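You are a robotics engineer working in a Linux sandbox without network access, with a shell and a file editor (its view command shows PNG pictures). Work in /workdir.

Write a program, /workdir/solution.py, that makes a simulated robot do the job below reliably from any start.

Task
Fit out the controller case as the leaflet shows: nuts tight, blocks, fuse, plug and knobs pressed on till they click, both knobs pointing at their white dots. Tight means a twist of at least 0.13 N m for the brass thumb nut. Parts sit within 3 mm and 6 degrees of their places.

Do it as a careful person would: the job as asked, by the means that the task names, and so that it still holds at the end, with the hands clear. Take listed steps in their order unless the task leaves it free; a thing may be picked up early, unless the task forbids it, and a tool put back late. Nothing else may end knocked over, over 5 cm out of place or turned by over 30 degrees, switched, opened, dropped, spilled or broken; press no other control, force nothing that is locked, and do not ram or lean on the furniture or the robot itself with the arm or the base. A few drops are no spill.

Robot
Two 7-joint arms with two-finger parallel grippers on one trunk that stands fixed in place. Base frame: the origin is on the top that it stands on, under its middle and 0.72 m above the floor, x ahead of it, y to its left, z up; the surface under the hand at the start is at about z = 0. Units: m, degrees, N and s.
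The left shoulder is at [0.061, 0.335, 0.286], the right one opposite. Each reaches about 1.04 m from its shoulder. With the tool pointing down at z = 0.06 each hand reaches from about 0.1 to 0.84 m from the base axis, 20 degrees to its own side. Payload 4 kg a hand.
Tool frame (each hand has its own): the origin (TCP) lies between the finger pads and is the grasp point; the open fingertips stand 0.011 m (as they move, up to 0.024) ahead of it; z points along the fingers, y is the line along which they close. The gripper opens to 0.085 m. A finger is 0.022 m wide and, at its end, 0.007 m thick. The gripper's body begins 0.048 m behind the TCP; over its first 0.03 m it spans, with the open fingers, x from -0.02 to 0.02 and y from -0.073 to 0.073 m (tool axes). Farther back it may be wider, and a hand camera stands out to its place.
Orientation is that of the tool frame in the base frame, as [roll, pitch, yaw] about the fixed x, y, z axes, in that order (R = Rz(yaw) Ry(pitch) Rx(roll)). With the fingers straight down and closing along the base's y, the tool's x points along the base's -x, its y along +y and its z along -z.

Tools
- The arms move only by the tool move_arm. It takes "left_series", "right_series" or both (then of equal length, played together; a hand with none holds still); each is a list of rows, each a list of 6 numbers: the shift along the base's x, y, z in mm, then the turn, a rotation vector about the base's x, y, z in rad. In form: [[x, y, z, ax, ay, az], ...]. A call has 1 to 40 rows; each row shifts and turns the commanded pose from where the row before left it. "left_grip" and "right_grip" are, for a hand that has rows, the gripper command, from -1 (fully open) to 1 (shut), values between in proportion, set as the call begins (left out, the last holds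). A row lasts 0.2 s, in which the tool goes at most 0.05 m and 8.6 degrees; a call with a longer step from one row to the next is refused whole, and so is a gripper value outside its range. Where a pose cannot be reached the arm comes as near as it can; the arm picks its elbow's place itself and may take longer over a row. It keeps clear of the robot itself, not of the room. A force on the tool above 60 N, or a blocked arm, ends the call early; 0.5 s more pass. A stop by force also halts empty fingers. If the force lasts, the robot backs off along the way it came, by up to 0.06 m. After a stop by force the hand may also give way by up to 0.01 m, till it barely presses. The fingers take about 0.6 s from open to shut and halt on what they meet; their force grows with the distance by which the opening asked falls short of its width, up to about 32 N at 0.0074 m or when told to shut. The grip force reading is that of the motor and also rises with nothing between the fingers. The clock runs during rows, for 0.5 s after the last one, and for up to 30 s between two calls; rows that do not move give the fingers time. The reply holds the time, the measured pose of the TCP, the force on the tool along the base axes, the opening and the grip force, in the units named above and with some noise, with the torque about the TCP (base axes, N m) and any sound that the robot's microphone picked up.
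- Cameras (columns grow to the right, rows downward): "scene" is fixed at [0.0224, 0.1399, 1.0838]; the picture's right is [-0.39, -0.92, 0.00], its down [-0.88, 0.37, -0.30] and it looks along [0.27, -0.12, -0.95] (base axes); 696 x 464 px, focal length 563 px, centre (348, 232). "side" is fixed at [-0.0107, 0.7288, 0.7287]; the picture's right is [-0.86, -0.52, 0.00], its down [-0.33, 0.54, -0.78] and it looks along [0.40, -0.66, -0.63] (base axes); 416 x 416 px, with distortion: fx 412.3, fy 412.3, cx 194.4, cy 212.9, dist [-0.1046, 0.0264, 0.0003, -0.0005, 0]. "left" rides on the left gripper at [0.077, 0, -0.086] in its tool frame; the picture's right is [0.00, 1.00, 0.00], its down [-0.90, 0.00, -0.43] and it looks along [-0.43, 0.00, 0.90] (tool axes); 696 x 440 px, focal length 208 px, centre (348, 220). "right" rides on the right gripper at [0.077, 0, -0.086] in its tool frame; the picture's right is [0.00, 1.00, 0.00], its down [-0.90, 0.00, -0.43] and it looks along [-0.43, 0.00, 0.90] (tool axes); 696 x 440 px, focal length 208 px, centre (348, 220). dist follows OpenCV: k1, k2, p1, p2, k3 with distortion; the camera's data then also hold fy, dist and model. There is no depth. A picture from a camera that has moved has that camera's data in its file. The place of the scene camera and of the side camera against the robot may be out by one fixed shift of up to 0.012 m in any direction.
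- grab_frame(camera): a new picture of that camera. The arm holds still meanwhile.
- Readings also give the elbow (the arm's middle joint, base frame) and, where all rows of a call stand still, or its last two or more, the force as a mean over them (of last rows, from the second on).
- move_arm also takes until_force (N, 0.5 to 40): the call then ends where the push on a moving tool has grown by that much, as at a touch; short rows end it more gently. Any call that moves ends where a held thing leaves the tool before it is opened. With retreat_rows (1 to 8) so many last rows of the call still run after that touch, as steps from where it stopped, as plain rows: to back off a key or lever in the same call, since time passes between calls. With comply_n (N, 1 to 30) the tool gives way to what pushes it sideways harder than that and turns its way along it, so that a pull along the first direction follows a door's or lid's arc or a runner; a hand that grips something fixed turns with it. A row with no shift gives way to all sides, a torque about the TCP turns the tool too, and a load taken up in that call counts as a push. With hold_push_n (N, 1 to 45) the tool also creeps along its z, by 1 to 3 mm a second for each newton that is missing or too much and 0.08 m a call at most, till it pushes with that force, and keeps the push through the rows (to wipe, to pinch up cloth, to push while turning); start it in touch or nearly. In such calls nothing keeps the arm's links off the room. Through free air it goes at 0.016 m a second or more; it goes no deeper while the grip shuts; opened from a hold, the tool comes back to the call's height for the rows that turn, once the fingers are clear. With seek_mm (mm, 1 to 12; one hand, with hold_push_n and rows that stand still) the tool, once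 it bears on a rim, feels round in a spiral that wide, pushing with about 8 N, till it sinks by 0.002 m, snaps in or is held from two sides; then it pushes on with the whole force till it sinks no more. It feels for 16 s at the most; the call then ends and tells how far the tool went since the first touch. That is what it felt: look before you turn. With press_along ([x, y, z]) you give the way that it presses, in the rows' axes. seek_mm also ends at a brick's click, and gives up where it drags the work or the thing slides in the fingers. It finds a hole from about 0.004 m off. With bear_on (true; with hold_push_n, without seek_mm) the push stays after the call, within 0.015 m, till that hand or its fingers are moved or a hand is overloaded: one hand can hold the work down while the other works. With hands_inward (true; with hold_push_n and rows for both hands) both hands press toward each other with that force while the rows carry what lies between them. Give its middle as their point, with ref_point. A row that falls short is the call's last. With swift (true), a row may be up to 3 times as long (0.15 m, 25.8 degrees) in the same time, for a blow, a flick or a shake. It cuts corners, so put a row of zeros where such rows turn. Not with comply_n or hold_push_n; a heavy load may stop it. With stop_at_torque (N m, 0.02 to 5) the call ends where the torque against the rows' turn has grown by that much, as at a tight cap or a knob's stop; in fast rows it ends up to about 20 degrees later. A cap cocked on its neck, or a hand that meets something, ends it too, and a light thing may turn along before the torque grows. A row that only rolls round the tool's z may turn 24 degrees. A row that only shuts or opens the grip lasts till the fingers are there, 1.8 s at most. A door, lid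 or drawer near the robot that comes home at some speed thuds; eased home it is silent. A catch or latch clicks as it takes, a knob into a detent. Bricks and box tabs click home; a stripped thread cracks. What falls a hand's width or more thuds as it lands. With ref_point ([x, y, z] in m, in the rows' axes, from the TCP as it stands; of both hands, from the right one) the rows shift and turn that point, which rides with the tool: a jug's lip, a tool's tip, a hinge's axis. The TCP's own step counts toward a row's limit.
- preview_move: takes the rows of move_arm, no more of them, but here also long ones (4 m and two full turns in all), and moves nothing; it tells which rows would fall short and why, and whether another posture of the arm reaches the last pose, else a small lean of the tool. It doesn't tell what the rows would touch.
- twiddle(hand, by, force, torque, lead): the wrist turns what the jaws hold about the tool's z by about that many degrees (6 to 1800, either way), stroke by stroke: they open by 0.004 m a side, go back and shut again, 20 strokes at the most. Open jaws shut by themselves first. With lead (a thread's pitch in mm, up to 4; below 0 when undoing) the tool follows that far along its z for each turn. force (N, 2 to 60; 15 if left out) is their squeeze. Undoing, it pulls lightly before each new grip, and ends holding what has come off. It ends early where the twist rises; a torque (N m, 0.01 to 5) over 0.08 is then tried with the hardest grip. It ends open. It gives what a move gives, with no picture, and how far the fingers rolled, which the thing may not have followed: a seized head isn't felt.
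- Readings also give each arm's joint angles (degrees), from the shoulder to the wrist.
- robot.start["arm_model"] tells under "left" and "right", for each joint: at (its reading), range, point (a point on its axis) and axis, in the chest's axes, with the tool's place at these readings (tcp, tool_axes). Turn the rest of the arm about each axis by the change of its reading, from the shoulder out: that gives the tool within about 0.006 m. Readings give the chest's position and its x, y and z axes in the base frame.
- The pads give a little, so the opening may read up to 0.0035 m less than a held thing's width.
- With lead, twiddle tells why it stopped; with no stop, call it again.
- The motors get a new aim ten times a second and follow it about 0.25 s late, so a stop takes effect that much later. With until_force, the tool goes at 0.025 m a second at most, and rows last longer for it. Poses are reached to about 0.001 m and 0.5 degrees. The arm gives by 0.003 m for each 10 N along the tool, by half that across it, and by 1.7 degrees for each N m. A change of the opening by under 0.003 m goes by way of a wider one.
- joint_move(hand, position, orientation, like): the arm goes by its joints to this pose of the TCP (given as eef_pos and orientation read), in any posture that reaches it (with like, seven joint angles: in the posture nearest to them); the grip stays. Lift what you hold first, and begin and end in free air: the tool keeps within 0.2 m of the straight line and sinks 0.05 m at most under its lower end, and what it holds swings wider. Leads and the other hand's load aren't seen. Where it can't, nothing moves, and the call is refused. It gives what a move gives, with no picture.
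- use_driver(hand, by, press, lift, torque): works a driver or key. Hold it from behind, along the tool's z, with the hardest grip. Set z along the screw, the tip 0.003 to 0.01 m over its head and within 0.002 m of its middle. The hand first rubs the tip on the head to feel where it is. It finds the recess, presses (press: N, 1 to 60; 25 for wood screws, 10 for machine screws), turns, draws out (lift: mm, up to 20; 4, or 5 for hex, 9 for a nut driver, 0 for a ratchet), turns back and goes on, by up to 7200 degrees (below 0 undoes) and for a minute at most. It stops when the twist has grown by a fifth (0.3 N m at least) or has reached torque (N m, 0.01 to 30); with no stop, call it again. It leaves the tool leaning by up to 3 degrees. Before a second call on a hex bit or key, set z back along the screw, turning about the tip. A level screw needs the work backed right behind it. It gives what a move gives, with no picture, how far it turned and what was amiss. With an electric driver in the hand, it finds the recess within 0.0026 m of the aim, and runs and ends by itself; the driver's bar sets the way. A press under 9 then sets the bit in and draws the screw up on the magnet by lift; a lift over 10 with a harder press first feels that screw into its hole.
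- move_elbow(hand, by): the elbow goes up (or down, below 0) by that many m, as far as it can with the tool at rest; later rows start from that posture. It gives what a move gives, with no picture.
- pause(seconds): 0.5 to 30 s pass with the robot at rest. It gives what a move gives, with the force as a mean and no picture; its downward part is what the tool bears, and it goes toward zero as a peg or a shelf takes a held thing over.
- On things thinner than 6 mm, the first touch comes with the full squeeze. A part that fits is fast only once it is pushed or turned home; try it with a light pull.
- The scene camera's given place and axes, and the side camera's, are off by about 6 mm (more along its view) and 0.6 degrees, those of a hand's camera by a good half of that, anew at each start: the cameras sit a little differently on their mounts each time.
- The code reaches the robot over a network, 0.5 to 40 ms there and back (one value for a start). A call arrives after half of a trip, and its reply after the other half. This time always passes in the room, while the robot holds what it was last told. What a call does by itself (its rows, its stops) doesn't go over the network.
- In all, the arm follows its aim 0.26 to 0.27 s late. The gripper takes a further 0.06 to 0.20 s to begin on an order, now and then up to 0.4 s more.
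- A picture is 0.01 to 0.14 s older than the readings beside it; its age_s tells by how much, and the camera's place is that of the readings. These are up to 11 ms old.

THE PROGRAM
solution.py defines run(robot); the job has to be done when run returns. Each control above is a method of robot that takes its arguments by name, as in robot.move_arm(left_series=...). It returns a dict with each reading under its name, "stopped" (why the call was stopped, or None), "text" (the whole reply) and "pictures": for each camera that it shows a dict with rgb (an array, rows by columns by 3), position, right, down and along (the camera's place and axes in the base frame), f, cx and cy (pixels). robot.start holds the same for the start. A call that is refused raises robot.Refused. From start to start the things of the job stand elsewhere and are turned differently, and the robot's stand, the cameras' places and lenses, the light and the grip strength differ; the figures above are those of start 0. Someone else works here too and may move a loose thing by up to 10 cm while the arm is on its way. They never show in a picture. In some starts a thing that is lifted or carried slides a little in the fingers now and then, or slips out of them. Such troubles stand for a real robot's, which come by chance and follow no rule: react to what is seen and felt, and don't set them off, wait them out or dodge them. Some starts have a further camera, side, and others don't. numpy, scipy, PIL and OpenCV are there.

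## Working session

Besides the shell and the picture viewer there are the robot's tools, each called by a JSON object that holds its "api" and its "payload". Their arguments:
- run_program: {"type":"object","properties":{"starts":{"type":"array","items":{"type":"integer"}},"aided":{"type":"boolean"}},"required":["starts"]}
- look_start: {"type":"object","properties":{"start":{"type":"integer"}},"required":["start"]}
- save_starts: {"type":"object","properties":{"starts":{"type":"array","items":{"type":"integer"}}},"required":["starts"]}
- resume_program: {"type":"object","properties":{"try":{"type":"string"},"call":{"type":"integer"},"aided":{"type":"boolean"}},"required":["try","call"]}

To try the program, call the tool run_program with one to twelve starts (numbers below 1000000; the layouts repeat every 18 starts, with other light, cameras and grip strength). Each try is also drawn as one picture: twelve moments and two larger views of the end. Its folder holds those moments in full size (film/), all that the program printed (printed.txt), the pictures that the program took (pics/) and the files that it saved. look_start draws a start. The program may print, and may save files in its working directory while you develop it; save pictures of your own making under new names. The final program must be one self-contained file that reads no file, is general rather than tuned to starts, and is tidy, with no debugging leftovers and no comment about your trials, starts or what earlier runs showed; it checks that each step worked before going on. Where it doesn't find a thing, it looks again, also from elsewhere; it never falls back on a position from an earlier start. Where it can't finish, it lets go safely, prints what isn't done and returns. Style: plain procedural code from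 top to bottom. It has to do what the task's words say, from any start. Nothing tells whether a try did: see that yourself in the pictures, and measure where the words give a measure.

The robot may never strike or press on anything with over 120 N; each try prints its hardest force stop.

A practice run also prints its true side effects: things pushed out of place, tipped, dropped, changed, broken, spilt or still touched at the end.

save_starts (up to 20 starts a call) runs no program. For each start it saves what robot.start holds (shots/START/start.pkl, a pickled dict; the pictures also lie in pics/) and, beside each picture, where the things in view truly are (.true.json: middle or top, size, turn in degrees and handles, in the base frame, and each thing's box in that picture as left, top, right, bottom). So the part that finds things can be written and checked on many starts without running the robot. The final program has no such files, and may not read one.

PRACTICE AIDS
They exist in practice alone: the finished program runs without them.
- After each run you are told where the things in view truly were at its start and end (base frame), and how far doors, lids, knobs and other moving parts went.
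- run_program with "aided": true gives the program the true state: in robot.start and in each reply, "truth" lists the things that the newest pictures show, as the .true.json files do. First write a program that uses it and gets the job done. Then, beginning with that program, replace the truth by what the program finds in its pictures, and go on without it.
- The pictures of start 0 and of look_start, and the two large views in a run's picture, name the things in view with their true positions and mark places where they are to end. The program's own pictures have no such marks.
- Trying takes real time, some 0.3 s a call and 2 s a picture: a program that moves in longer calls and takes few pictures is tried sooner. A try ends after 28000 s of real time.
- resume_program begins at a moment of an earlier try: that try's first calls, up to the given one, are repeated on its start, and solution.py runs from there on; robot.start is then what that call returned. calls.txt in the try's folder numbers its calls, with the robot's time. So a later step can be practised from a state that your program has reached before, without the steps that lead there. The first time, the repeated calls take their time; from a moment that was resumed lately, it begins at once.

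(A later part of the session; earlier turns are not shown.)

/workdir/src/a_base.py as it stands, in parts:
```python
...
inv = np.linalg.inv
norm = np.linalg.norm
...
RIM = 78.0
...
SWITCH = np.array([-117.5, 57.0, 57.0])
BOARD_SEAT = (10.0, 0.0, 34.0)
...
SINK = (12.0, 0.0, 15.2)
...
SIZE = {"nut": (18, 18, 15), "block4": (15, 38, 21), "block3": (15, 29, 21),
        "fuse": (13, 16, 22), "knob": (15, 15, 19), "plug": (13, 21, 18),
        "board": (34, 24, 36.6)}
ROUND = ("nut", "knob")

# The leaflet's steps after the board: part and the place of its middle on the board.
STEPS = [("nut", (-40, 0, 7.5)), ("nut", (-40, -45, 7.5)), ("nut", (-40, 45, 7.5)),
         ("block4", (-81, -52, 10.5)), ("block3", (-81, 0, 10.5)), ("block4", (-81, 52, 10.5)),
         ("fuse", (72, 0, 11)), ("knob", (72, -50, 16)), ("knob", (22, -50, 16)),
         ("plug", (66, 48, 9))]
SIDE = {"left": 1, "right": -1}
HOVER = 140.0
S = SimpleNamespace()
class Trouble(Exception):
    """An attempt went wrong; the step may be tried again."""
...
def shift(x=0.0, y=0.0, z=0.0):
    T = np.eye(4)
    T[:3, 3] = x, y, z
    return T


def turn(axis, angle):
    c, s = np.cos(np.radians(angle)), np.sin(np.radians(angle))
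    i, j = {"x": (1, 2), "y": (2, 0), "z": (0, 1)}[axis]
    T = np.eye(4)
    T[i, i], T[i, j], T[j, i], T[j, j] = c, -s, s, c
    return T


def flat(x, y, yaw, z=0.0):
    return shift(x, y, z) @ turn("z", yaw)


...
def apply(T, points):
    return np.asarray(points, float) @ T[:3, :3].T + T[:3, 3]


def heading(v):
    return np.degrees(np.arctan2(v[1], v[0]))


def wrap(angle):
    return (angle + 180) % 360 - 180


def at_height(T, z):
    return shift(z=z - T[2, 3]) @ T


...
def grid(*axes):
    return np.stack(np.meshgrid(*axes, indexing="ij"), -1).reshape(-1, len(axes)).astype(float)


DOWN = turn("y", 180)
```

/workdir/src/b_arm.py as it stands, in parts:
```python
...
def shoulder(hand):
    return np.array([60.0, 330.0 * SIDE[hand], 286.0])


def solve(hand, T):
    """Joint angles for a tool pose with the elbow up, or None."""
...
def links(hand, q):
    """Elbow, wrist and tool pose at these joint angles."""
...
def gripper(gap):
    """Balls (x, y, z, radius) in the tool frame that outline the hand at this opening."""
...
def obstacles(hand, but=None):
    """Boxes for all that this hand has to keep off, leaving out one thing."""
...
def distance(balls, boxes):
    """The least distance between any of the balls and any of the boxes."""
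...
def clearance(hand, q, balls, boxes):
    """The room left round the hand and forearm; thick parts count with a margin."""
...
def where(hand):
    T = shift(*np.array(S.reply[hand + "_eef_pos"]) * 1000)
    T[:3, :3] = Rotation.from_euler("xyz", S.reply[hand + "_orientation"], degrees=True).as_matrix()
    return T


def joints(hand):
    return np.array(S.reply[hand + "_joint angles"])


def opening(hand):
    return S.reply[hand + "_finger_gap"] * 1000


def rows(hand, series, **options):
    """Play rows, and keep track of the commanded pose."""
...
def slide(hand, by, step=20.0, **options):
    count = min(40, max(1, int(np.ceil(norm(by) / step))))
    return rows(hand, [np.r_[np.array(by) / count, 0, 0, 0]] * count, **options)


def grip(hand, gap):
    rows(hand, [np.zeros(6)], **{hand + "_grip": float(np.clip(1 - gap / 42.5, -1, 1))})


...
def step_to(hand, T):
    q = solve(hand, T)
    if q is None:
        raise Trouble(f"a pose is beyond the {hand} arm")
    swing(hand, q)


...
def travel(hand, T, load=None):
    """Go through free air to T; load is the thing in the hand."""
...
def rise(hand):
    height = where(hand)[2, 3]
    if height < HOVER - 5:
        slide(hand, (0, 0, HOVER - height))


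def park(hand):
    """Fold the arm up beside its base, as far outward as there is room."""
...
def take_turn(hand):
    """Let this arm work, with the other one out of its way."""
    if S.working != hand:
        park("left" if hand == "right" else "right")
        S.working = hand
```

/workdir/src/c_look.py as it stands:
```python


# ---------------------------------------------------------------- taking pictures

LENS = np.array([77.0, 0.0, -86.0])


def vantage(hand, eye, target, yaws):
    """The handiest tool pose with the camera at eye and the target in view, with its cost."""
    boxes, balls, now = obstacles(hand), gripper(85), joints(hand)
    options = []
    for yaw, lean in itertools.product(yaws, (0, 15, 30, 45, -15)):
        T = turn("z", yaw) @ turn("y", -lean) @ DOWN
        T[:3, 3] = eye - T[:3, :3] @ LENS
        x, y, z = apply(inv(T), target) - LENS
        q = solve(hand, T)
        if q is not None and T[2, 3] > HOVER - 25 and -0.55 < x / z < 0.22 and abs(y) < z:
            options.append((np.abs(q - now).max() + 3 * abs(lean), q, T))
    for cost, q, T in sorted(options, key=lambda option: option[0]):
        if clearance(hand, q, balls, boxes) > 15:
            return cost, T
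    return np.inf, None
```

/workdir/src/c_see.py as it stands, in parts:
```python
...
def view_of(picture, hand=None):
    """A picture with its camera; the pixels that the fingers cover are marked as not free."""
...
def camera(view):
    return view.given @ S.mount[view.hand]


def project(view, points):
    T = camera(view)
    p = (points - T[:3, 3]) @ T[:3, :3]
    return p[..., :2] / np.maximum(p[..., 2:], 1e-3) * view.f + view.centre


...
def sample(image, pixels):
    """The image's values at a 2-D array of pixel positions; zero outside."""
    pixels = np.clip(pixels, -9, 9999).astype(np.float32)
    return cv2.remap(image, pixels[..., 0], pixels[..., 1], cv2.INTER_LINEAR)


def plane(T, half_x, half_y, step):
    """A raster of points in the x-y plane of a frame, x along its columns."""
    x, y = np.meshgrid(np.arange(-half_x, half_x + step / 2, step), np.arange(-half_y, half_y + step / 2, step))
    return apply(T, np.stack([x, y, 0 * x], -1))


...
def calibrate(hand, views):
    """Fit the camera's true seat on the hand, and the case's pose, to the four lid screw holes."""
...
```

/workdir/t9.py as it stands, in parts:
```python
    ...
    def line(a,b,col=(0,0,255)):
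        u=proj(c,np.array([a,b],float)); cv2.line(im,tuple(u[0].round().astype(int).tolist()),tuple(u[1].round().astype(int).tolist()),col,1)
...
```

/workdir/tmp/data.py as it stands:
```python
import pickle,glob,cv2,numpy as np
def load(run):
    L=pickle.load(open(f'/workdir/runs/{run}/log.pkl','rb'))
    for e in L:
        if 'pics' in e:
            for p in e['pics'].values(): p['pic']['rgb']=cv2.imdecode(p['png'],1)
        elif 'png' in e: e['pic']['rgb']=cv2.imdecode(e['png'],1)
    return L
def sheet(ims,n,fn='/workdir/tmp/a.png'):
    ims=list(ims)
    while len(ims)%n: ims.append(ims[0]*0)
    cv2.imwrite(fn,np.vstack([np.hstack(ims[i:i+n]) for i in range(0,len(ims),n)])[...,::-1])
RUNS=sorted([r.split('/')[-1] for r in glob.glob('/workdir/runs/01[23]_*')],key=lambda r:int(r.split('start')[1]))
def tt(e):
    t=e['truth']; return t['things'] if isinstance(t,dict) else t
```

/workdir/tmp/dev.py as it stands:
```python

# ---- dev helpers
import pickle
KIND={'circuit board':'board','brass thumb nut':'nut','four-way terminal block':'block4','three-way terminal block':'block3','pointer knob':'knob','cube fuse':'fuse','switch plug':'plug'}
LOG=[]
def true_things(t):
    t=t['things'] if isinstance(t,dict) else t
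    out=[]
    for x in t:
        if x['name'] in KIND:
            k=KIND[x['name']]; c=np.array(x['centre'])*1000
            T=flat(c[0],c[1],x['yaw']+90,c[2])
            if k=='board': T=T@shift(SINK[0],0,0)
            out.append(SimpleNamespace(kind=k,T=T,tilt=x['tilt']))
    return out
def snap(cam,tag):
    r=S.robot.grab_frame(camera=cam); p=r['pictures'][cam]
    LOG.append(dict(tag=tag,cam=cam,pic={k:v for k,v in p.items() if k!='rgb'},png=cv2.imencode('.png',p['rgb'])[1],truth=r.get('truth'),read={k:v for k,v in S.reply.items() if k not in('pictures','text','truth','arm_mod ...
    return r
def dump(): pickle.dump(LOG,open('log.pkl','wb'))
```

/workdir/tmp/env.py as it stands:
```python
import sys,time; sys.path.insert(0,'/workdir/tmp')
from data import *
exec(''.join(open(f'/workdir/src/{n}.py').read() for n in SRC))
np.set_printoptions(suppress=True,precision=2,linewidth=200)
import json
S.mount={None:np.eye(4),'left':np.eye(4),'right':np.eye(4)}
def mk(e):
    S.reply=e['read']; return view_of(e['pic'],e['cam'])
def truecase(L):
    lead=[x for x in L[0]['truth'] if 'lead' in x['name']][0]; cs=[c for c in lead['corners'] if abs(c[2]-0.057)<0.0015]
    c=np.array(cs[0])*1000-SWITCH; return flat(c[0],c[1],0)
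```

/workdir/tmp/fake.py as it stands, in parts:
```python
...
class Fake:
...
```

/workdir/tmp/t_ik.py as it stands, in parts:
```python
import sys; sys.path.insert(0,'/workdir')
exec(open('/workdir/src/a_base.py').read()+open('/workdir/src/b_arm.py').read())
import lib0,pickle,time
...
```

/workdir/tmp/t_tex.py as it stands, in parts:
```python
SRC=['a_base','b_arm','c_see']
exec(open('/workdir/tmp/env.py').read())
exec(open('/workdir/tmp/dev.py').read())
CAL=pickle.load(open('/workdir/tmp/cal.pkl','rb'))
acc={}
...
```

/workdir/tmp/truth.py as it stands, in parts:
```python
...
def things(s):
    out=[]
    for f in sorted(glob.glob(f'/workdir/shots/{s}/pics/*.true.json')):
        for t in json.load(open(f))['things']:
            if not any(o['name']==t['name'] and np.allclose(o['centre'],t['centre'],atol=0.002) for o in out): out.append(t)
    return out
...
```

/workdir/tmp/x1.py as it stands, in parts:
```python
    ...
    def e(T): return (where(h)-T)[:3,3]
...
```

```bash
cd /workdir; cat > src/e_job.py <<'E'


# ---------------------------------------------------------------- choosing grasps

def spans(thing):
    """The headings along which the fingers can close on a thing, each with its width."""
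    R, size = thing.T[:3, :3], SIZE[thing.kind]
    if thing.kind in ROUND and abs(R[2, 2]) > 0.9:
        return [(across, size[0]) for across in range(0, 360, 15)]
    level = [i for i in (0, 1) if abs(R[2, i]) < 0.5]
    level = {"board": level[:1], "plug": level[-1:]}.get(thing.kind, level)
    return [(heading(R[:, i]) + flip, size[i]) for i in level for flip in (0, 180)]


def room(hand, T, gap, boxes):
    """The clearance at a low tool pose and at hover height over it; below zero if it won't do."""
    low, balls = solve(hand, T), gripper(gap)
    high = None if low is None else solve(hand, at_height(T, HOVER))
    if high is None or np.abs(high - low).max() > 45 or apply(T, balls[:, :3])[:, 2].min() < 1.5:
        return -1.0
    return min(clearance(hand, q, balls, boxes) for q in (low, high))


def lean_of(T):
    return np.degrees(np.arccos(np.clip(-T[2, 2], -1, 1)))


def grasps(hand, thing, leans):
    """The ways in which this hand can take a thing where it lies."""
    boxes = obstacles(hand, thing)
    height = np.abs(thing.T[2, :3]) @ SIZE[thing.kind]
    tips = 12 if thing.kind == "board" else np.clip(height - 11, 3, 8) if thing.T[2, 2] > 0.9 else 2.5
    for (across, width), lean in itertools.product(spans(thing), leans):
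        c, s = np.cos(np.radians(lean)), np.sin(np.radians(lean))
        middle = flat(*thing.T[:2, 3], across - 90, thing.T[2, 3] - height / 2 + tips + 9 * c + 11 * abs(s))
        for back in (0, 4, 8) if lean and thing.T[2, 2] < 0.9 else (0,):
            T = middle @ shift(-back * np.sign(s)) @ turn("y", -lean) @ DOWN @ shift(z=-15)
            for spare in (20, 12, 7):
                free = room(hand, T, width + spare, boxes)
                if free > 1.5 + spare / 5:
                    cost = 4 * abs(lean) + 6 * (20 - spare) - 6 * min(free, 10) + 3 * back
                    cost += np.abs(solve(hand, T) - joints(hand)).max() / 4 + 40 * (hand != S.working)
                    yield SimpleNamespace(hand=hand, take=T, width=width, gap=width + spare,
                                          cost=cost + lead_cost(thing, T, width + spare))
                    break


def twist(hand, a, b):
    """How far the tool turns about the vertical on its way by the joints from pose a to pose b."""
    path = [links(hand, q)[2] for q in np.linspace(solve(hand, a), solve(hand, b), 12)]
    return sum(wrap(heading(v[:2, 1]) - heading(u[:2, 1])) for u, v in zip(path, path[1:]))


def best_plan(thing, goals, steepest, hands):
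    """The handiest way to bring a thing to one of the goal poses, or None."""
    for leans in ((0,), (15, -15, 30, -30), (45, -45)):
        plans = []
        for hand in hands:
            boxes = obstacles(hand, thing)
            for way in sorted(grasps(hand, thing, leans), key=lambda way: way.cost)[:40]:
                grasp = gripped(thing, way.take)
                for goal in goals:
                    put = goal @ inv(grasp)
                    free = room(hand, put, way.width + 8, boxes) if lean_of(put) <= steepest else -1
                    if free < 1.5:
                        continue
                    cost = way.cost + 4 * lean_of(put) - 6 * min(free, 8)
                    if thing.kind == "nut" and steepest < 10:
                        cost += 3 * SIDE[hand] * solve(hand, put)[6]
                    else:
                        cost += abs(solve(hand, put)[6] - solve(hand, way.take)[6]) / 4
                    if thing.kind == "plug" and abs(winding(thing) + twist(hand, way.take, put)) > 200:
                        continue
                    plans.append(SimpleNamespace(**{**vars(way), "cost": cost}, goal=goal))
        if plans:
            return min(plans, key=lambda plan: plan.cost)
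    return None


def winding(plug):
    """How far the plug is turned from the heading that it has on the board."""
    return wrap(heading(plug.T[:2, 1]) - heading(S.case[:2, 1]))


# ---------------------------------------------------------------- taking and setting down

def gripped(thing, tool):
    """The thing's pose in the tool frame, once the fingers have centred and squared it."""
    H = inv(tool) @ thing.T
    H[1, 3] = 0
    axis = H[:3, np.abs(H[1, :3]).argmax()]
    if thing.kind in ROUND:
        axis = np.array([0, 1, 0]) - H[1, 2] * H[:3, 2]
    square = Rotation.align_vectors([[0, np.sign(axis[1]), 0]], [axis])[0]
    H[:3, :3] = square.as_matrix() @ H[:3, :3]
    return H


def sink(hand, depth, force):
    """Go straight down until something is touched; tells whether it was."""
    return slide(hand, (0, 0, -depth), step=3.0, until_force=force) is not None


def pick(thing, plan):
    """Take the thing as planned, after a last look at it, and lift it."""
    hand = plan.hand
    take_turn(hand)
    grip(hand, plan.gap)
    travel(hand, at_height(plan.take, HOVER))
    step_to(hand, shift(z=45) @ plan.take)
    before = thing.T
    confirm(hand, thing)
    spin = 0 if thing.kind in ROUND and abs(before[2, 2]) > 0.9 else turned(before, thing.T)
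    take = flat(*thing.T[:2, 3], spin) @ shift(*-before[:2, 3]) @ plan.take
    step_to(hand, shift(z=28) @ take)
    if sink(hand, 28, 5):
        raise Trouble(f"the fingers met something beside the {thing.kind}")
    grip(hand, 0)
    if not plan.width - 4.5 < opening(hand) < plan.width + 1.5:
        grip(hand, plan.gap)
        raise Trouble(f"the fingers didn't close on the {thing.kind} alone")
    thing.grasp, thing.gap = gripped(thing, where(hand)), opening(hand)
    S.held = thing
    slide(hand, (0, 0, 12), step=4.0)
    rise(hand)


def turned(a, b):
    """The turn about the vertical from pose a to pose b."""
    return heading((b @ inv(a))[:2, 0])


def bring(hand, thing, goal, above):
    """Carry the held thing to a height over its goal, allowing for how it sits in the fingers."""
    travel(hand, at_height(goal @ inv(thing.grasp), HOVER), thing)
    check_hold(hand, thing)
    step_to(hand, shift(z=above) @ goal @ inv(thing.grasp))
    before = thing.grasp
    check_hold(hand, thing)
    if np.abs(thing.grasp - before).max() > 0.6:
        step_to(hand, shift(z=above) @ goal @ inv(thing.grasp))


def let_go(hand, thing):
    thing.T, S.held = where(hand) @ thing.grasp, None
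    grip(hand, thing.gap + 10)
    slide(hand, (0, 0, 30), step=8.0)
    rise(hand)


def set_down(hand, thing, goal):
    bring(hand, thing, goal, 14)
    sink(hand, 17, 3)
    let_go(hand, thing)


def rest_poses(thing, spots, tips):
    """Poses on the bench at these spots, with the thing tipped by quarter turns or not at all."""
    poses = []
    for axis, angle in tips:
        R = turn(axis, angle)
        height = np.abs(R[2, :3]) @ SIZE[thing.kind]
        for (x, y), yaw in itertools.product(spots, range(0, 360, 45)):
            poses.append(flat(x, y, heading(S.case[:2, 0]) + yaw, height / 2) @ R)
    return poses


def restage(thing, seats):
    """Move a thing to a free spot, and stand it up, so that it can be fitted from there."""
    upright, lying = [("x", 0)], [("x", 90), ("x", -90), ("y", 90), ("y", -90)]
    for spot in free_spots(thing):
        moved = SimpleNamespace(kind=thing.kind, T=rest_poses(thing, [spot], upright)[0])
        if best_plan(moved, seats, STEEPEST[thing.kind], S.hands) is None:
            continue
        goals = rest_poses(thing, [spot], upright if thing.T[2, 2] > -0.5 else lying)
        if thing.kind in ROUND and abs(thing.T[2, 2]) < 0.9:
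            goals += [goal @ turn("z", 22) for goal in goals]
        plan = best_plan(thing, goals, 50, S.hands)
        if plan is not None:
            pick(thing, plan)
            set_down(plan.hand, thing, plan.goal)
            return
    raise Trouble(f"no hand can take the {thing.kind} where it lies")


# ---------------------------------------------------------------- fitting

def over_seat(hand, thing, seat):
    return (where(hand) @ thing.grasp)[2, 3] - seat[2, 3]


def push(hand, force, count, **options):
    down = {} if lean_of(where(hand)) < 3 else {"press_along": [0, 0, -1]}
    return rows(hand, [np.zeros(6)] * count, hold_push_n=force, **down, **options)


def holds_fast(hand):
    """Try the held part with a light pull."""
    fast = slide(hand, (0, 0, 5), step=1.0, until_force=4) is not None
    if fast:
        slide(hand, (0, 0, -1))
    return fast


def lay_board(hand, thing, seat):
    bring(hand, thing, seat, 18)
    sink(hand, 21, 5)
    if over_seat(hand, thing, seat) > 3:
        push(hand, 6, 2, seek_mm=4)
    if over_seat(hand, thing, seat) > 3:
        raise Trouble("the board doesn't go over the studs")
    let_go(hand, thing)


def screw_on(hand, thing, seat):
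    """Set a nut on its stud, start the thread and twist it tight."""
    bring(hand, thing, seat, 16)
    sink(hand, 14, 3)
    if over_seat(hand, thing, seat) > 6:
        push(hand, 5, 2, seek_mm=3)
    axis = (where(hand) @ thing.grasp - where(hand))[:3, 3]
    count = int(min(40, (165 - SIDE[hand] * joints(hand)[6]) / 8))
    rows(hand, [[0, 0, 0, 0, 0, -np.radians(8)]] * count, hold_push_n=4, ref_point=(axis / 1000).tolist())
    if not holds_fast(hand):
        raise Trouble("the nut's thread didn't take")
    thing.T, S.held = where(hand) @ thing.grasp, None
    grip(hand, 28)
    step_to(hand, flat(*thing.T[:2, 3], heading(where(hand)[:2, 1]) - 90, seat[2, 3] + 26) @ DOWN)
    for _ in range(6):
        stopped = act("twiddle", hand=hand, by=1800, lead=0.8, torque=0.18)
        S.aim[hand] = where(hand)
        if stopped:
            break
    slide(hand, (0, 0, 30), step=8.0)
    rise(hand)
    if not stopped or "torque" not in stopped:
        raise Trouble("the nut didn't come tight")


def press_on(hand, thing, seat):
    """Press a block, the fuse, a knob or the plug on till it clicks."""
    above = 20 if thing.kind == "knob" else 15
    bring(hand, thing, seat, above)
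    S.clicked = False
    sink(hand, above + 2, 4)
    if not S.clicked and over_seat(hand, thing, seat) < 3:
        push(hand, 25, 6)
    if not S.clicked:
        push(hand, 25, 2, seek_mm=3)
    if not S.clicked and not holds_fast(hand):
        raise Trouble(f"the {thing.kind} didn't click home")
    let_go(hand, thing)


def recover():
    """After a mishap: put down what is held, and raise the hand."""
    hand, thing = S.working, S.held
    if hand is None:
        return
    rise(hand)
    if thing is None or opening(hand) < thing.gap - 4:
        S.held = None
        return
    boxes = obstacles(hand, thing)
    for goal in rest_poses(thing, free_spots(thing), [("x", 0)]):
        if room(hand, goal @ inv(thing.grasp), thing.gap + 10, boxes) > 4:
            set_down(hand, thing, goal)
            return


def fit(kind, seat):
    """Fetch a part of this kind and fit it at its seat; tells whether that worked."""
    yaws = {"nut": range(0, 360, 15), "block4": (0, 180), "block3": (0, 180), "fuse": (0, 180)}.get(kind, (0,))
    seats = [seat @ turn("z", yaw) for yaw in yaws]
    for _ in range(10):
        try:
            recover()
            thing = locate(kind)
            plan = best_plan(thing, seats, STEEPEST[kind], S.hands)
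            if plan is None:
                restage(thing, seats)
                continue
            pick(thing, plan)
            {"board": lay_board, "nut": screw_on}.get(kind, press_on)(plan.hand, thing, plan.goal)
            thing.T = plan.goal
            S.things.remove(thing)
            S.fitted.append(thing)
            return True
        except Trouble as trouble:
            print(f"{kind}: {trouble}")
    return False
E
python - <<'E'
s=open('/workdir/src/a_base.py').read()
s=s.replace('''ROUND = ("nut", "knob")
''','''ROUND = ("nut", "knob")
STEEPEST = {"nut": 2, "block4": 32, "block3": 32, "fuse": 32, "knob": 32, "plug": 47, "board": 32}
''')
open('/workdir/src/a_base.py','w').write(s)
E
cat > tmp/aided.py <<'E'

# ---- aided stand-ins for perception
import time
EV=[]
def ev(*a):
    EV.append(f"{S.reply['time_s']:.0f} "+' '.join(str(np.round(x,1)) if isinstance(x,(float,np.ndarray)) else str(x) for x in a))
_act=act
def act(name,**k):
    st=_act(name,**k); h=k.get('hand') or ('left' if 'left_series' in k else 'right')
    heard=[l for l in S.reply['text'].splitlines() if l.startswith('heard')]
    if st or heard or name=='twiddle' or 'hold_push_n' in k or 'until_force' in k:
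        ev('   ',name,{a:b for a,b in k.items() if 'series' not in a and a not in('position','orientation','like','hand','ref_point')},'->',str(st)[:110],heard,where(h)[:3,3],'lean',lean_of(where(h)),'F',np.array(S.reply[h+'_ft_force']),'gap',opening(h))
    return st
def tlist(t): return t['things'] if isinstance(t,dict) else t
def full_things(t):
    t=tlist(t); out=[]
    lead=[x for x in t if 'lead' in x['name']]
    if lead: S.lead=np.array(lead[0]['corners'])*1000
    for x in t:
        if x['name'] not in KIND: continue
        k=KIND[x['name']]; c=np.array(x['centre'])*1000; T=flat(c[0],c[1],x['yaw']+90,c[2])
        if k=='board': T=T@shift(SINK[0],0,0)
        elif x['tilt']>3:
            opts=[T@turn(a,s*x['tilt']) for a in 'yx' for s in (1,-1)]
            if k=='plug': T=min(opts,key=lambda o:norm(S.lead-apply(o,(-6.5,0,4)),axis=1).min())
            else: T=min(opts,key=lambda o:abs(np.abs(o[2,:3])@SIZE[k]-1000*(x['foot_top_z'][1]-x['foot_top_z'][0])))
        out.append(SimpleNamespace(kind=k,T=T,tilt=x['tilt'],raw=x))
    return out
def shot(hand,tag):
    act('pause',seconds=0.5); r=snap(hand,tag); LOG[-1]['held']=None if S.held is None else (S.held.kind,S.held.grasp.copy(),S.held.gap)
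    return full_things(r['truth'])
def is_fitted(t): return any(norm(t.T[:3,3]-f.T[:3,3])<6 for f in S.fitted)
def survey():
    if S.working: park(S.working)
    r=snap('scene','scene'); seen=[t for t in full_things(r['truth']) if not is_fitted(t)]
    for t in seen:
        old=[o for o in S.things if o.kind==t.kind]
        if old: min(old,key=lambda o:norm(o.T[:3,3]-t.T[:3,3])).T=t.T
        else: S.things.append(t)
def locate(kind):
    thing=min([t for t in S.things if t.kind==kind],key=lambda t:norm(t.T[:3,3]-S.case[:3,3]))
    p=thing.T[:3,3]; best=None
    for hand in S.hands:
        for a in range(0,360,45):
            for d in (55,110):
                c,T=vantage(hand,np.r_[p[:2]+d*np.array([np.cos(np.radians(a)),np.sin(np.radians(a))]),226 if kind!='board' else 280],p,(a+180,))
                c+=d+60*(hand!=S.working)
                if T is not None and (best is None or c<best[0]): best=(c,hand,T)
    if best is None: raise Trouble('no view')
    take_turn(best[1]); grip(best[1],85); travel(best[1],best[2])
    seen=[t for t in shot(best[1],'side '+kind) if t.kind==kind and not is_fitted(t) and not any(o is not thing and norm(o.T[:3,3]-t.T[:3,3])<4 for o in S.things)]
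    if not seen: survey(); raise Trouble('not seen')
    t=min(seen,key=lambda t:norm(t.T[:3,3]-p)); ev('locate',kind,t.T[:3,3],'moved',norm(t.T[:3,3]-p),'tilt',t.tilt); thing.T=t.T
    return thing
def confirm(hand,thing):
    seen=[t for t in shot(hand,'pre '+thing.kind) if t.kind==thing.kind and norm(t.T[:3,3]-thing.T[:3,3])<12]
    if not seen: raise Trouble('it has been moved')
    thing.T=seen[0].T; ev('pick',hand,thing.kind,'lean',lean_of(where(hand)),'gap',opening(hand))
def check_hold(hand,thing):
    seen=[t for t in shot(hand,'hold '+thing.kind) if t.kind==thing.kind]
    if opening(hand)<thing.gap-4:
        ev('LOST',thing.kind,[(t.T[:3,3].round(),t.tilt) for t in seen]); S.held=None
        if seen: thing.T=min(seen,key=lambda t:norm(t.T[:2,3]-where(hand)[:2,3])).T
        raise Trouble('it slipped out')
    if not seen: ev('hold unseen'); return
    now=where(hand)@thing.grasp; t=min(seen,key=lambda t:norm(t.T[:3,3]-now[:3,3]))
    d=apply(inv(where(hand)),t.T[:3,3])-thing.grasp[:3,3]
    ev('hold',thing.kind,'d',d,'tilt',t.tilt,'dyaw',float(wrap(t.raw['yaw']+90-heading(now[:2,0]))),'gap',opening(hand))
    if norm(d)>1.5: thing.grasp=shift(d[0],0,d[2])@thing.grasp
def lead_cost(thing,T,gap): return 0
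def free_spots(thing):
    boxes=obstacles(S.working or 'right',thing); need=140 if thing.kind=='board' else 45
    P=apply(S.case,grid(np.arange(-200,161,30),np.arange(-400,341,30),[5]))
    P=[p for p in P if np.abs(apply(inv(S.case),p)[1])>90+need and p[0]>150 and distance(np.r_[p,0][None],boxes)>need]
    if thing.kind=='plug': P=[p for p in P if norm(p-apply(S.case,SWITCH))<230]
    return [p[:2] for p in sorted(P,key=lambda p:norm(p-S.case[:3,3])+norm(p-thing.T[:3,3])/2)][:30]
def run(robot):
    t0=time.time()
    S.robot=robot; S.reply=robot.start; S.clicked=False; S.working=None; S.fitted=[]; S.held=None
    S.aim={h:where(h) for h in SIDE}
    tr=tlist(robot.start['truth']); S.things=full_things(tr)
    cs=[c for c in S.lead if abs(c[2]-57)<1.5]; yaw=45 if cs[0][0]>500 else 0
    S.case=flat(*cs[0][:2],yaw)@shift(-SWITCH[0],-SWITCH[1])
    L=[x for x in tr if 'leaflet' in x['name']]
    S.leaflet=flat(L[0]['centre'][0]*1000,L[0]['centre'][1]*1000,L[0]['yaw']+90)@shift(-96.5) if L else S.case@shift(150,110)
    S.hands=[h for h in SIDE if norm((S.case[:3,3]-shoulder(h))[:2])<800]
    LOG.append(dict(tag='start',truth=tr,case=S.case,pics={n:dict(pic={k:v for k,v in p.items() if k!='rgb'},png=cv2.imencode('.png',p['rgb'])[1]) for n,p in robot.start['pictures'].items()}))
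    S.mount={None:np.eye(4),'left':np.eye(4),'right':np.eye(4)}
    try:
        for hand in S.hands:
            take_turn(hand); views=case_views(hand); c=calibrate(hand,views) if views else None
            ev('cal',hand,None if c is None else (S.debug[0],round(S.debug[1],2),S.debug[2].round(2)))
            if c is not None: S.case=c
        LOG[0]['mount']=dict(S.mount); LOG[0]['case']=S.case
        S.board=S.case@shift(*BOARD_SEAT); done=[]
        for kind,place in [('board',SINK)]+STEPS:
            if kind=='nut' and QUICK and place[1]!=45: continue
            ok=fit(kind,S.board@shift(*place)); ev('DONE' if ok else 'FAILED',kind); done.append(ok)
            if not ok and kind=='board': break
            if kind in('board','plug') or place[1]==45: case_views(S.working,'board',2)
        park(S.working)
        print(done)
    finally:
        dump(); open('ev.txt','w').write('\n'.join(EV)); print('sim',S.reply['time_s'],'wall',round(time.time()-t0))
def case_views(hand,tag='cal',n=4):
    views=[]; yaw=heading(S.case[:2,0]); C=apply(S.case,(0,0,RIM)); grip(hand,85)
    sides=sorted((1,-1),key=lambda s:vantage(hand,apply(S.case,(0,-20*s,290)),C,(yaw+90*s,))[0])
    for s in sides:
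        for eye in ((0,-20*s,290),(0,-60*s,226),(-60,-40*s,400),(-128,-40*s,215)):
            c,T=vantage(hand,apply(S.case,eye),C,(yaw+90*s,))
            if T is None or len(views)>=n: continue
            travel(hand,T); shot(hand,tag); views.append(view_of(LOG[-1]['pic']|{'rgb':cv2.imdecode(LOG[-1]['png'],1)},hand))
    return views
QUICK=False
E
cat > tmp/build_aided.sh <<'E'
cd /workdir; cat src/a_base.py src/b_arm.py src/c_look.py src/c_see.py src/e_job.py tmp/dev.py tmp/aided.py > solution.py
E
sh tmp/build_aided.sh
cat > tmp/t_plan.py <<'E'
import sys,pickle,time; sys.path.insert(0,'/workdir/tmp')
exec(open('/workdir/solution.py').read())
from truth import things
from fake import Fake
for n in map(int,sys.argv[1:]):
    robot=Fake(n,globals()); S.robot=robot; S.reply=robot.start; S.clicked=False; S.working=None; S.fitted=[]; S.held=None
    S.aim={h:where(h) for h in SIDE}
    tr=things(n); S.things=full_things(tr)
    cs=[c for c in S.lead if abs(c[2]-57)<1.5]; yaw=45 if cs[0][0]>500 else 0
    S.case=flat(*cs[0][:2],yaw)@shift(-SWITCH[0],-SWITCH[1])
    L=[x for x in tr if 'leaflet' in x['name']]
    S.leaflet=flat(L[0]['centre'][0]*1000,L[0]['centre'][1]*1000,L[0]['yaw']+90)@shift(-96.5) if L else S.case@shift(150,110)
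    S.hands=[h for h in SIDE if norm((S.case[:3,3]-shoulder(h))[:2])<800]
    for h in SIDE: park(h)
    S.board=S.case@shift(*BOARD_SEAT); out=[]; t0=time.time()
    for kind,place in [('board',SINK)]+STEPS:
        seat=S.board@shift(*place); yaws={"nut": range(0, 360, 15), "block4": (0, 180), "block3": (0, 180), "fuse": (0, 180)}.get(kind, (0,))
        thing=min([t for t in S.things if t.kind==kind],key=lambda t:norm(t.T[:3,3]-S.case[:3,3]))
        p=best_plan(thing,[seat@turn('z',y) for y in yaws],STEEPEST[kind],S.hands)
        out.append(f"{kind[:2]}:"+('NONE' if p is None else f"{p.hand[0]}{lean_of(p.take):.0f}/{lean_of(p.goal@inv(gripped(thing,p.take))):.0f}"+(f"g{p.gap-p.width}" if p.gap-p.width<20 else '')))
        S.things.remove(thing); thing.T=seat; S.fitted.append(thing)
    print(n,' '.join(out),round(time.time()-t0))
E
python tmp/t_plan.py $(seq 0 17)
```

```text
Traceback (most recent call last):
  File "/workdir/tmp/t_plan.py", line 21, in <module>
    S.things.remove(thing); thing.T=seat; S.fitted.append(thing)
    ~~~~~~~~~~~~~~~^^^^^^^
ValueError: The truth value of an array with more than one element is ambiguous. Use a.any() or a.all()
```

```bash
cd /workdir; sed -i 's/S.things.remove(thing)/S.things = [other for other in S.things if other is not thing]/' src/e_job.py tmp/t_plan.py; sh tmp/build_aided.sh; python tmp/t_plan.py $(seq 0 17)
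```

```text
0 bo:r0/0 nu:l0/0 nu:l0/0 nu:NONE bl:r0/0 bl:NONE bl:r0/0 fu:l15/15 kn:l0/0 kn:l0/0 pl:l0/0 3
1 bo:r15/15 nu:r0/0 nu:r0/0 nu:r0/0 bl:r0/0 bl:r0/0 bl:r0/0 fu:NONE kn:NONE kn:NONE pl:r0/0g12 2
2 bo:r0/0 nu:l0/0 nu:NONE nu:l0/0 bl:l0/0 bl:l0/0 bl:l15/15 fu:r15/15 kn:l0/0 kn:l0/0 pl:l0/0 2
3 bo:r0/0 nu:l0/0 nu:r0/0 nu:NONE bl:r0/0 bl:r0/0 bl:l0/0g12 fu:r30/30 kn:l0/0 kn:l0/0 pl:r0/0 2
4 bo:r0/0 nu:r0/0 nu:NONE nu:NONE bl:l0/0 bl:r0/0 bl:l30/30 fu:l0/0 kn:l0/0 kn:l0/0 pl:NONE 2
5 bo:l0/0 nu:r0/0 nu:r0/0 nu:NONE bl:l0/0 bl:l15/15 bl:r0/0 fu:r15/15 kn:l0/0 kn:l0/0 pl:r0/0 2
6 bo:l0/0 nu:r0/0 nu:l0/0 nu:l0/0 bl:l0/0 bl:r0/0 bl:r0/0 fu:r15/15 kn:l0/0 kn:r0/0 pl:l30/30g12 2
7 bo:r15/15 nu:l0/0 nu:l0/0 nu:NONE bl:r30/30g12 bl:r0/0 bl:r30/30g12 fu:r0/0 kn:l0/0 kn:l15/15 pl:NONE 3
8 bo:l0/0 nu:r0/0 nu:l0/0 nu:r0/0 bl:r0/0 bl:l0/0 bl:r0/0 fu:r30/30 kn:r0/0 kn:l0/0 pl:r15/29 3
9 bo:r0/0 nu:r0/0 nu:r0/0 nu:l0/0 bl:r0/0 bl:r15/15g7 bl:l15/15g12 fu:NONE kn:r0/0 kn:r0/0 pl:NONE 3
10 bo:r15/15 nu:l0/0 nu:r0/0 nu:NONE bl:l0/0 bl:l0/0 bl:l15/15g7 fu:l15/15 kn:l0/0 kn:l0/0 pl:r30/30g12 2
11 bo:l0/0 nu:r0/0 nu:NONE nu:NONE bl:r0/0 bl:r0/0 bl:r0/0 fu:l0/0 kn:l0/0 kn:r0/0 pl:r15/15 2
12 bo:r0/0 nu:l0/0 nu:r0/0 nu:l0/0 bl:l0/0 bl:r0/0g12 bl:r0/0 fu:r15/15 kn:l0/0 kn:l0/0 pl:NONE 2
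13 bo:r0/0 nu:r0/0 nu:l0/0 nu:r0/0 bl:r15/15 bl:r0/0 bl:l0/0 fu:l0/0 kn:l0/0 kn:l0/0 pl:r0/0 2
14 bo:r0/0 nu:l0/0 nu:NONE nu:NONE bl:l0/0 bl:l0/0 bl:NONE fu:l30/30 kn:l0/0 kn:l0/0 pl:NONE 2
15 bo:r15/15 nu:l0/0 nu:l0/0 nu:l0/0 bl:NONE bl:l0/0 bl:l0/0 fu:r0/0 kn:r0/0 kn:l0/0 pl:l0/0 4
16 bo:l0/0 nu:l0/0 nu:r0/0 nu:NONE bl:r0/0g7 bl:r0/0 bl:r15/15 fu:l0/0 kn:l0/0 kn:l0/0 pl:r0/0 2
17 bo:r0/0 nu:r0/0 nu:l0/0 nu:l0/0 bl:l0/0 bl:l0/0 bl:l0/0 fu:r15/15 kn:r0/0g7 kn:r0/0 pl:NONE 4
```

```bash
cd /workdir; python - <<'E'
s=open('tmp/t_plan.py').read()
s=s.replace("        out.append(","""        if p is None and DBG:
            for h in S.hands:
                W=list(grasps(h,thing,(0,15,-15,30,-30,45,-45))); bx=obstacles(h,thing)
                rs=[(round(room(h,seat@turn('z',y)@inv(gripped(thing,w.take)),w.width+8,bx),1),round(lean_of(w.take))) for w in W for y in yaws]
                print('   ',n,kind,place,h,thing.T[:3,3].round(),'ways',len(W),sorted({round(lean_of(w.take)) for w in W}),'best seat',sorted(rs)[-3:])
        out.append(""").replace("for n in map","DBG=1\nfor n in map")
open('tmp/t_plan.py','w').write(s)
E
python tmp/t_plan.py 0 1 2 4 9 12 14 15 17
```

```text
    0 nut (-40, 45, 7.5) left [282. 323.   8.] ways 37 [15, 30, 45] best seat [(np.float64(3.0), 30), (np.float64(3.0), 30), (np.float64(3.0), 30)]
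    0 nut (-40, 45, 7.5) right [282. 323.   8.] ways 12 [30, 45] best seat [(np.float64(3.0), 45), (np.float64(3.0), 45), (np.float64(3.0), 45)]
    0 block3 (-81, 0, 10.5) left [381. 137.  11.] ways 0 [] best seat []
    0 block3 (-81, 0, 10.5) right [381. 137.  11.] ways 2 [15] best seat [(np.float64(0.5), 15), (np.float64(0.5), 15), (np.float64(0.5), 15)]
0 bo:r0/0 nu:l0/0 nu:l0/0 nu:NONE bl:r0/0 bl:NONE bl:r0/0 fu:l15/15 kn:l0/0 kn:l0/0 pl:l0/0 4
    1 fuse (72, 0, 11) right [ 941. -615.   11.] ways 2 [45] best seat [(-1.0, 45), (-1.0, 45), (np.float64(4.2), 45)]
    1 knob (72, -50, 16) right [ 711. -222.   10.] ways 0 [] best seat []
    1 knob (22, -50, 16) right [580. -60.  10.] ways 0 [] best seat []
1 bo:r15/15 nu:r0/0 nu:r0/0 nu:r0/0 bl:r0/0 bl:r0/0 bl:r0/0 fu:NONE kn:NONE kn:NONE pl:r0/0g12 3
    2 nut (-40, -45, 7.5) left [312. 337.   8.] ways 44 [15, 30, 45] best seat [(np.float64(3.0), 45), (np.float64(3.0), 45), (np.float64(3.0), 45)]
    2 nut (-40, -45, 7.5) right [312. 337.   8.] ways 2 [45] best seat [(np.float64(1.4), 45), (np.float64(3.0), 45), (np.float64(3.0), 45)]
2 bo:r0/0 nu:l0/0 nu:NONE nu:l0/0 bl:l0/0 bl:l0/0 bl:l15/15 fu:r15/15 kn:l0/0 kn:l0/0 pl:l0/0 4
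    4 nut (-40, -45, 7.5) left [280. 304.   8.] ways 41 [15, 30, 45] best seat [(np.float64(3.0), 45), (np.float64(3.0), 45), (np.float64(3.0), 45)]
    4 nut (-40, -45, 7.5) right [280. 304.   8.] ways 27 [15, 30, 45] best seat [(np.float64(3.0), 45), (np.float64(3.0), 45), (np.float64(3.0), 45)]
    4 nut (-40, 45, 7.5) left [305. 351.   8.] ways 45 [15, 30, 45] best seat [(np.float64(3.0), 30), (np.float64(3.0), 30), (np.float64(3.0), 30)]
    4 nut (-40, 45, 7.5) right [305. 351.   8.] ways 2 [45] best seat [(-1.0, 45), (np.float64(0.1), 45), (np.float64(0.1), 45)]
    4 plug (66, 48, 9) left [462. 150.   9.] ways 0 [] best seat []
    4 plug (66, 48, 9) right [462. 150.   9.] ways 0 [] best seat []
4 bo:r0/0 nu:r0/0 nu:NONE nu:NONE bl:l0/0 bl:r0/0 bl:l30/30 fu:l0/0 kn:l0/0 kn:l0/0 pl:NONE 5
    9 fuse (72, 0, 11) left [ 219. -373.   11.] ways 0 [] best seat []
    9 fuse (72, 0, 11) right [ 219. -373.   11.] ways 0 [] best seat []
    9 plug (66, 48, 9) left [ 485. -178.    9.] ways 0 [] best seat []
    9 plug (66, 48, 9) right [ 485. -178.    9.] ways 0 [] best seat []
9 bo:r0/0 nu:r0/0 nu:r0/0 nu:l0/0 bl:r0/0 bl:r15/15g7 bl:l15/15g12 fu:NONE kn:r0/0 kn:r0/0 pl:NONE 3
    12 plug (66, 48, 9) left [466. 137.   9.] ways 0 [] best seat []
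    12 plug (66, 48, 9) right [466. 137.   9.] ways 2 [45] best seat [(-1.0, 45), (-1.0, 45)]
12 bo:r0/0 nu:l0/0 nu:r0/0 nu:l0/0 bl:l0/0 bl:r0/0g12 bl:r0/0 fu:r15/15 kn:l0/0 kn:l0/0 pl:NONE 2
    14 nut (-40, -45, 7.5) left [294. 346.   8.] ways 41 [15, 30, 45] best seat [(np.float64(3.0), 45), (np.float64(3.0), 45), (np.float64(3.0), 45)]
    14 nut (-40, -45, 7.5) right [294. 346.   8.] ways 1 [45] best seat [(np.float64(-0.5), 45), (np.float64(2.3), 45), (np.float64(3.0), 45)]
    14 nut (-40, 45, 7.5) left [190. 324.   8.] ways 16 [30, 45] best seat [(np.float64(3.0), 30), (np.float64(3.0), 30), (np.float64(3.0), 30)]
    14 nut (-40, 45, 7.5) right [190. 324.   8.] ways 20 [15, 30, 45] best seat [(np.float64(3.0), 45), (np.float64(3.0), 45), (np.float64(3.0), 45)]
    14 block4 (-81, 52, 10.5) left [132. 219.  11.] ways 1 [45] best seat [(np.float64(-26.1), 45), (np.float64(0.9), 45)]
    14 block4 (-81, 52, 10.5) right [132. 219.  11.] ways 3 [15, 30, 45] best seat [(np.float64(-1.0), 30), (np.float64(-1.0), 45), (np.float64(-1.0), 45)]
    14 plug (66, 48, 9) left [454. 137.   9.] ways 0 [] best seat []
    14 plug (66, 48, 9) right [454. 137.   9.] ways 0 [] best seat []
14 bo:r0/0 nu:l0/0 nu:NONE nu:NONE bl:l0/0 bl:l0/0 bl:NONE fu:l30/30 kn:l0/0 kn:l0/0 pl:NONE 4
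    15 block4 (-81, -52, 10.5) left [ 237. -126.   11.] ways 3 [15, 45] best seat [(np.float64(-1.0), 15), (np.float64(-1.0), 15), (-1.0, 45)]
    15 block4 (-81, -52, 10.5) right [ 237. -126.   11.] ways 5 [15, 30, 45] best seat [(-1.0, 30), (-1.0, 45), (np.float64(-1.0), 45)]
15 bo:r15/15 nu:l0/0 nu:l0/0 nu:l0/0 bl:NONE bl:l0/0 bl:l0/0 fu:r0/0 kn:r0/0 kn:l0/0 pl:l0/0 4
    17 plug (66, 48, 9) left [439. -95.   9.] ways 0 [] best seat []
    17 plug (66, 48, 9) right [439. -95.   9.] ways 0 [] best seat []
17 bo:r0/0 nu:r0/0 nu:l0/0 nu:l0/0 bl:l0/0 bl:l0/0 bl:l0/0 fu:r15/15 kn:r0/0g7 kn:r0/0 pl:NONE 4
```

```bash
cd /workdir; python - <<'E'
import sys; sys.path.insert(0,'tmp')
SRC=['a_base','b_arm','c_look','c_see']
exec(open('tmp/env.py').read())
cal=pickle.load(open('tmp/cal.pkl','rb')); print(type(cal), list(cal.items())[0] if isinstance(cal,dict) else cal[0])
L=load('012_start1')
print({(x['name'],tuple(x['centre']),x['yaw']) for e in L if e.get('truth') for x in tt(e) if 'leaflet' in x['name']})
L=load('013_start9')
print([e['tag'] for e in L])
ims=[e['pic']['rgb'] for e in L if e['tag'] in('side fuse','side plug')]
sheet(ims[:4],2)
E
```

```text
<class 'dict'> ('012_start1', {'right': array([[ 1.  , -0.  , -0.  ,  4.31],
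       [ 0.  ,  1.  , -0.01,  0.78],
       [ 0.  ,  0.01,  1.  ,  9.25],
       [ 0.  ,  0.  ,  0.  ,  1.  ]]), 'case': array([[   0.71,   -0.71,    0.  ,  696.92],
       [   0.71,    0.71,    0.  , -421.28],
       [   0.  ,    0.  ,    1.  ,    0.  ],
       [   0.  ,    0.  ,    0.  ,    1.  ]])})
{('controller leaflet', (0.897, -0.22, 0.133), -45.0)}
['start', 'cal', 'cal', 'cal', 'cal', 'cal', 'cal', 'survey', 'survey', 'cal', 'cal', 'cal', 'cal', 'survey', 'survey', 'side nut', 'side nut', 'pre nut', 'side knob', 'side knob', 'pre knob', 'side nut', 'side nut', 'pre nut', 'side block4', 'side block4', 'pre block4', 'side nut', 'side nut', 'pre nut', 'side knob', 'side knob', 'pre knob', 'side block3', 'side block3', 'pre block3', 'side plug', 'side plug', 'pre plug', 'side block4', 'side board', 'side board', 'pre board']
```

View /workdir/tmp/a.png

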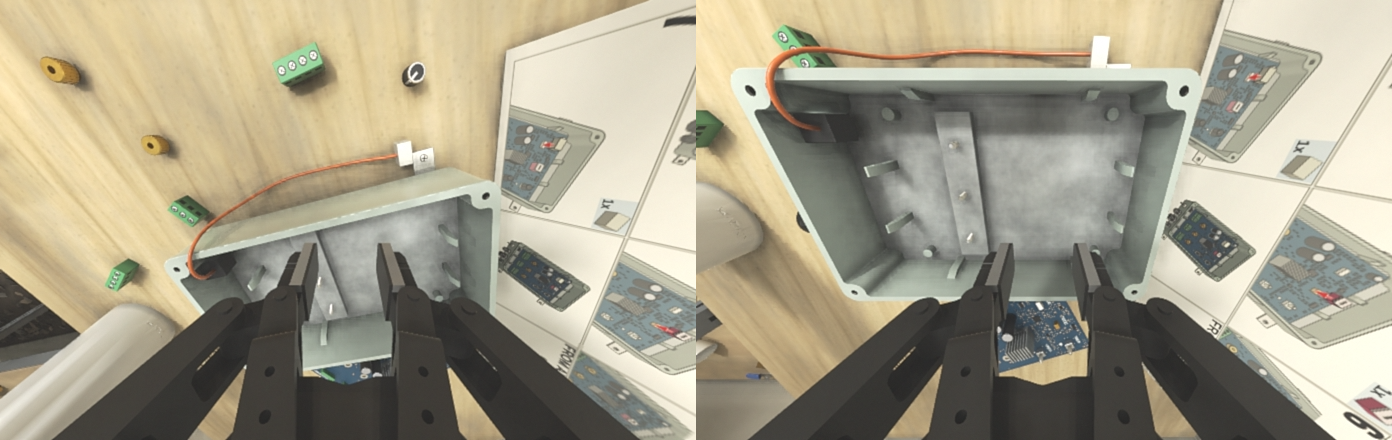

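```bash
cd /workdir; cat > tmp/x2.py <<'E'
import sys; sys.path.insert(0,'/workdir/tmp')
SRC=['a_base','b_arm','c_look','c_see']
exec(open('/workdir/tmp/env.py').read())
cal=pickle.load(open('/workdir/tmp/cal.pkl','rb'))
ims=[]
for run in ('013_start9','013_start2','013_start4','013_start10'):
    L=load(run); c=cal[run]; S.mount.update({h:c[h] for h in SIDE if h in c}); C=c['case']
    best=[]
    for e in L[1:]:
        v=mk(e); p=apply(inv(C),camera(v)[:3,3]); px=project(v,apply(C,[[-160,-70,40],[-160,70,40],[-160,0,40]]))
        if p[0]<-150 and sample(v.free,px[None]).min()>0: best.append((norm(p-(-190,0,200)),p,v))
    for _,p,v in sorted(best,key=lambda b:b[0])[:1]:
        print(run,p)
        im=sample(v.rgb,project(v,plane(C@shift(-160,0,45),50,110,0.4))).astype(np.uint8).copy()
        for x in range(-200,-119,20): cv2.line(im,(int((x+210)/0.4),0),(int((x+210)/0.4),12),(255,0,0))
        for y in range(-100,101,20): cv2.line(im,(0,int((y+110)/0.4)),(12,int((y+110)/0.4)),(255,0,0)); cv2.putText(im,str(y),(14,int((y+110)/0.4)+4),0,0.35,(255,0,0))
        ims.append(im)
sheet(ims,4)
E
python tmp/x2.py
```

```text
013_start9 [-189.52   66.55  222.26]
013_start2 [-222.05 -122.65  325.4 ]
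013_start4 [-288.17 -109.66  224.47]
013_start10 [-246.66   74.83  225.77]
```

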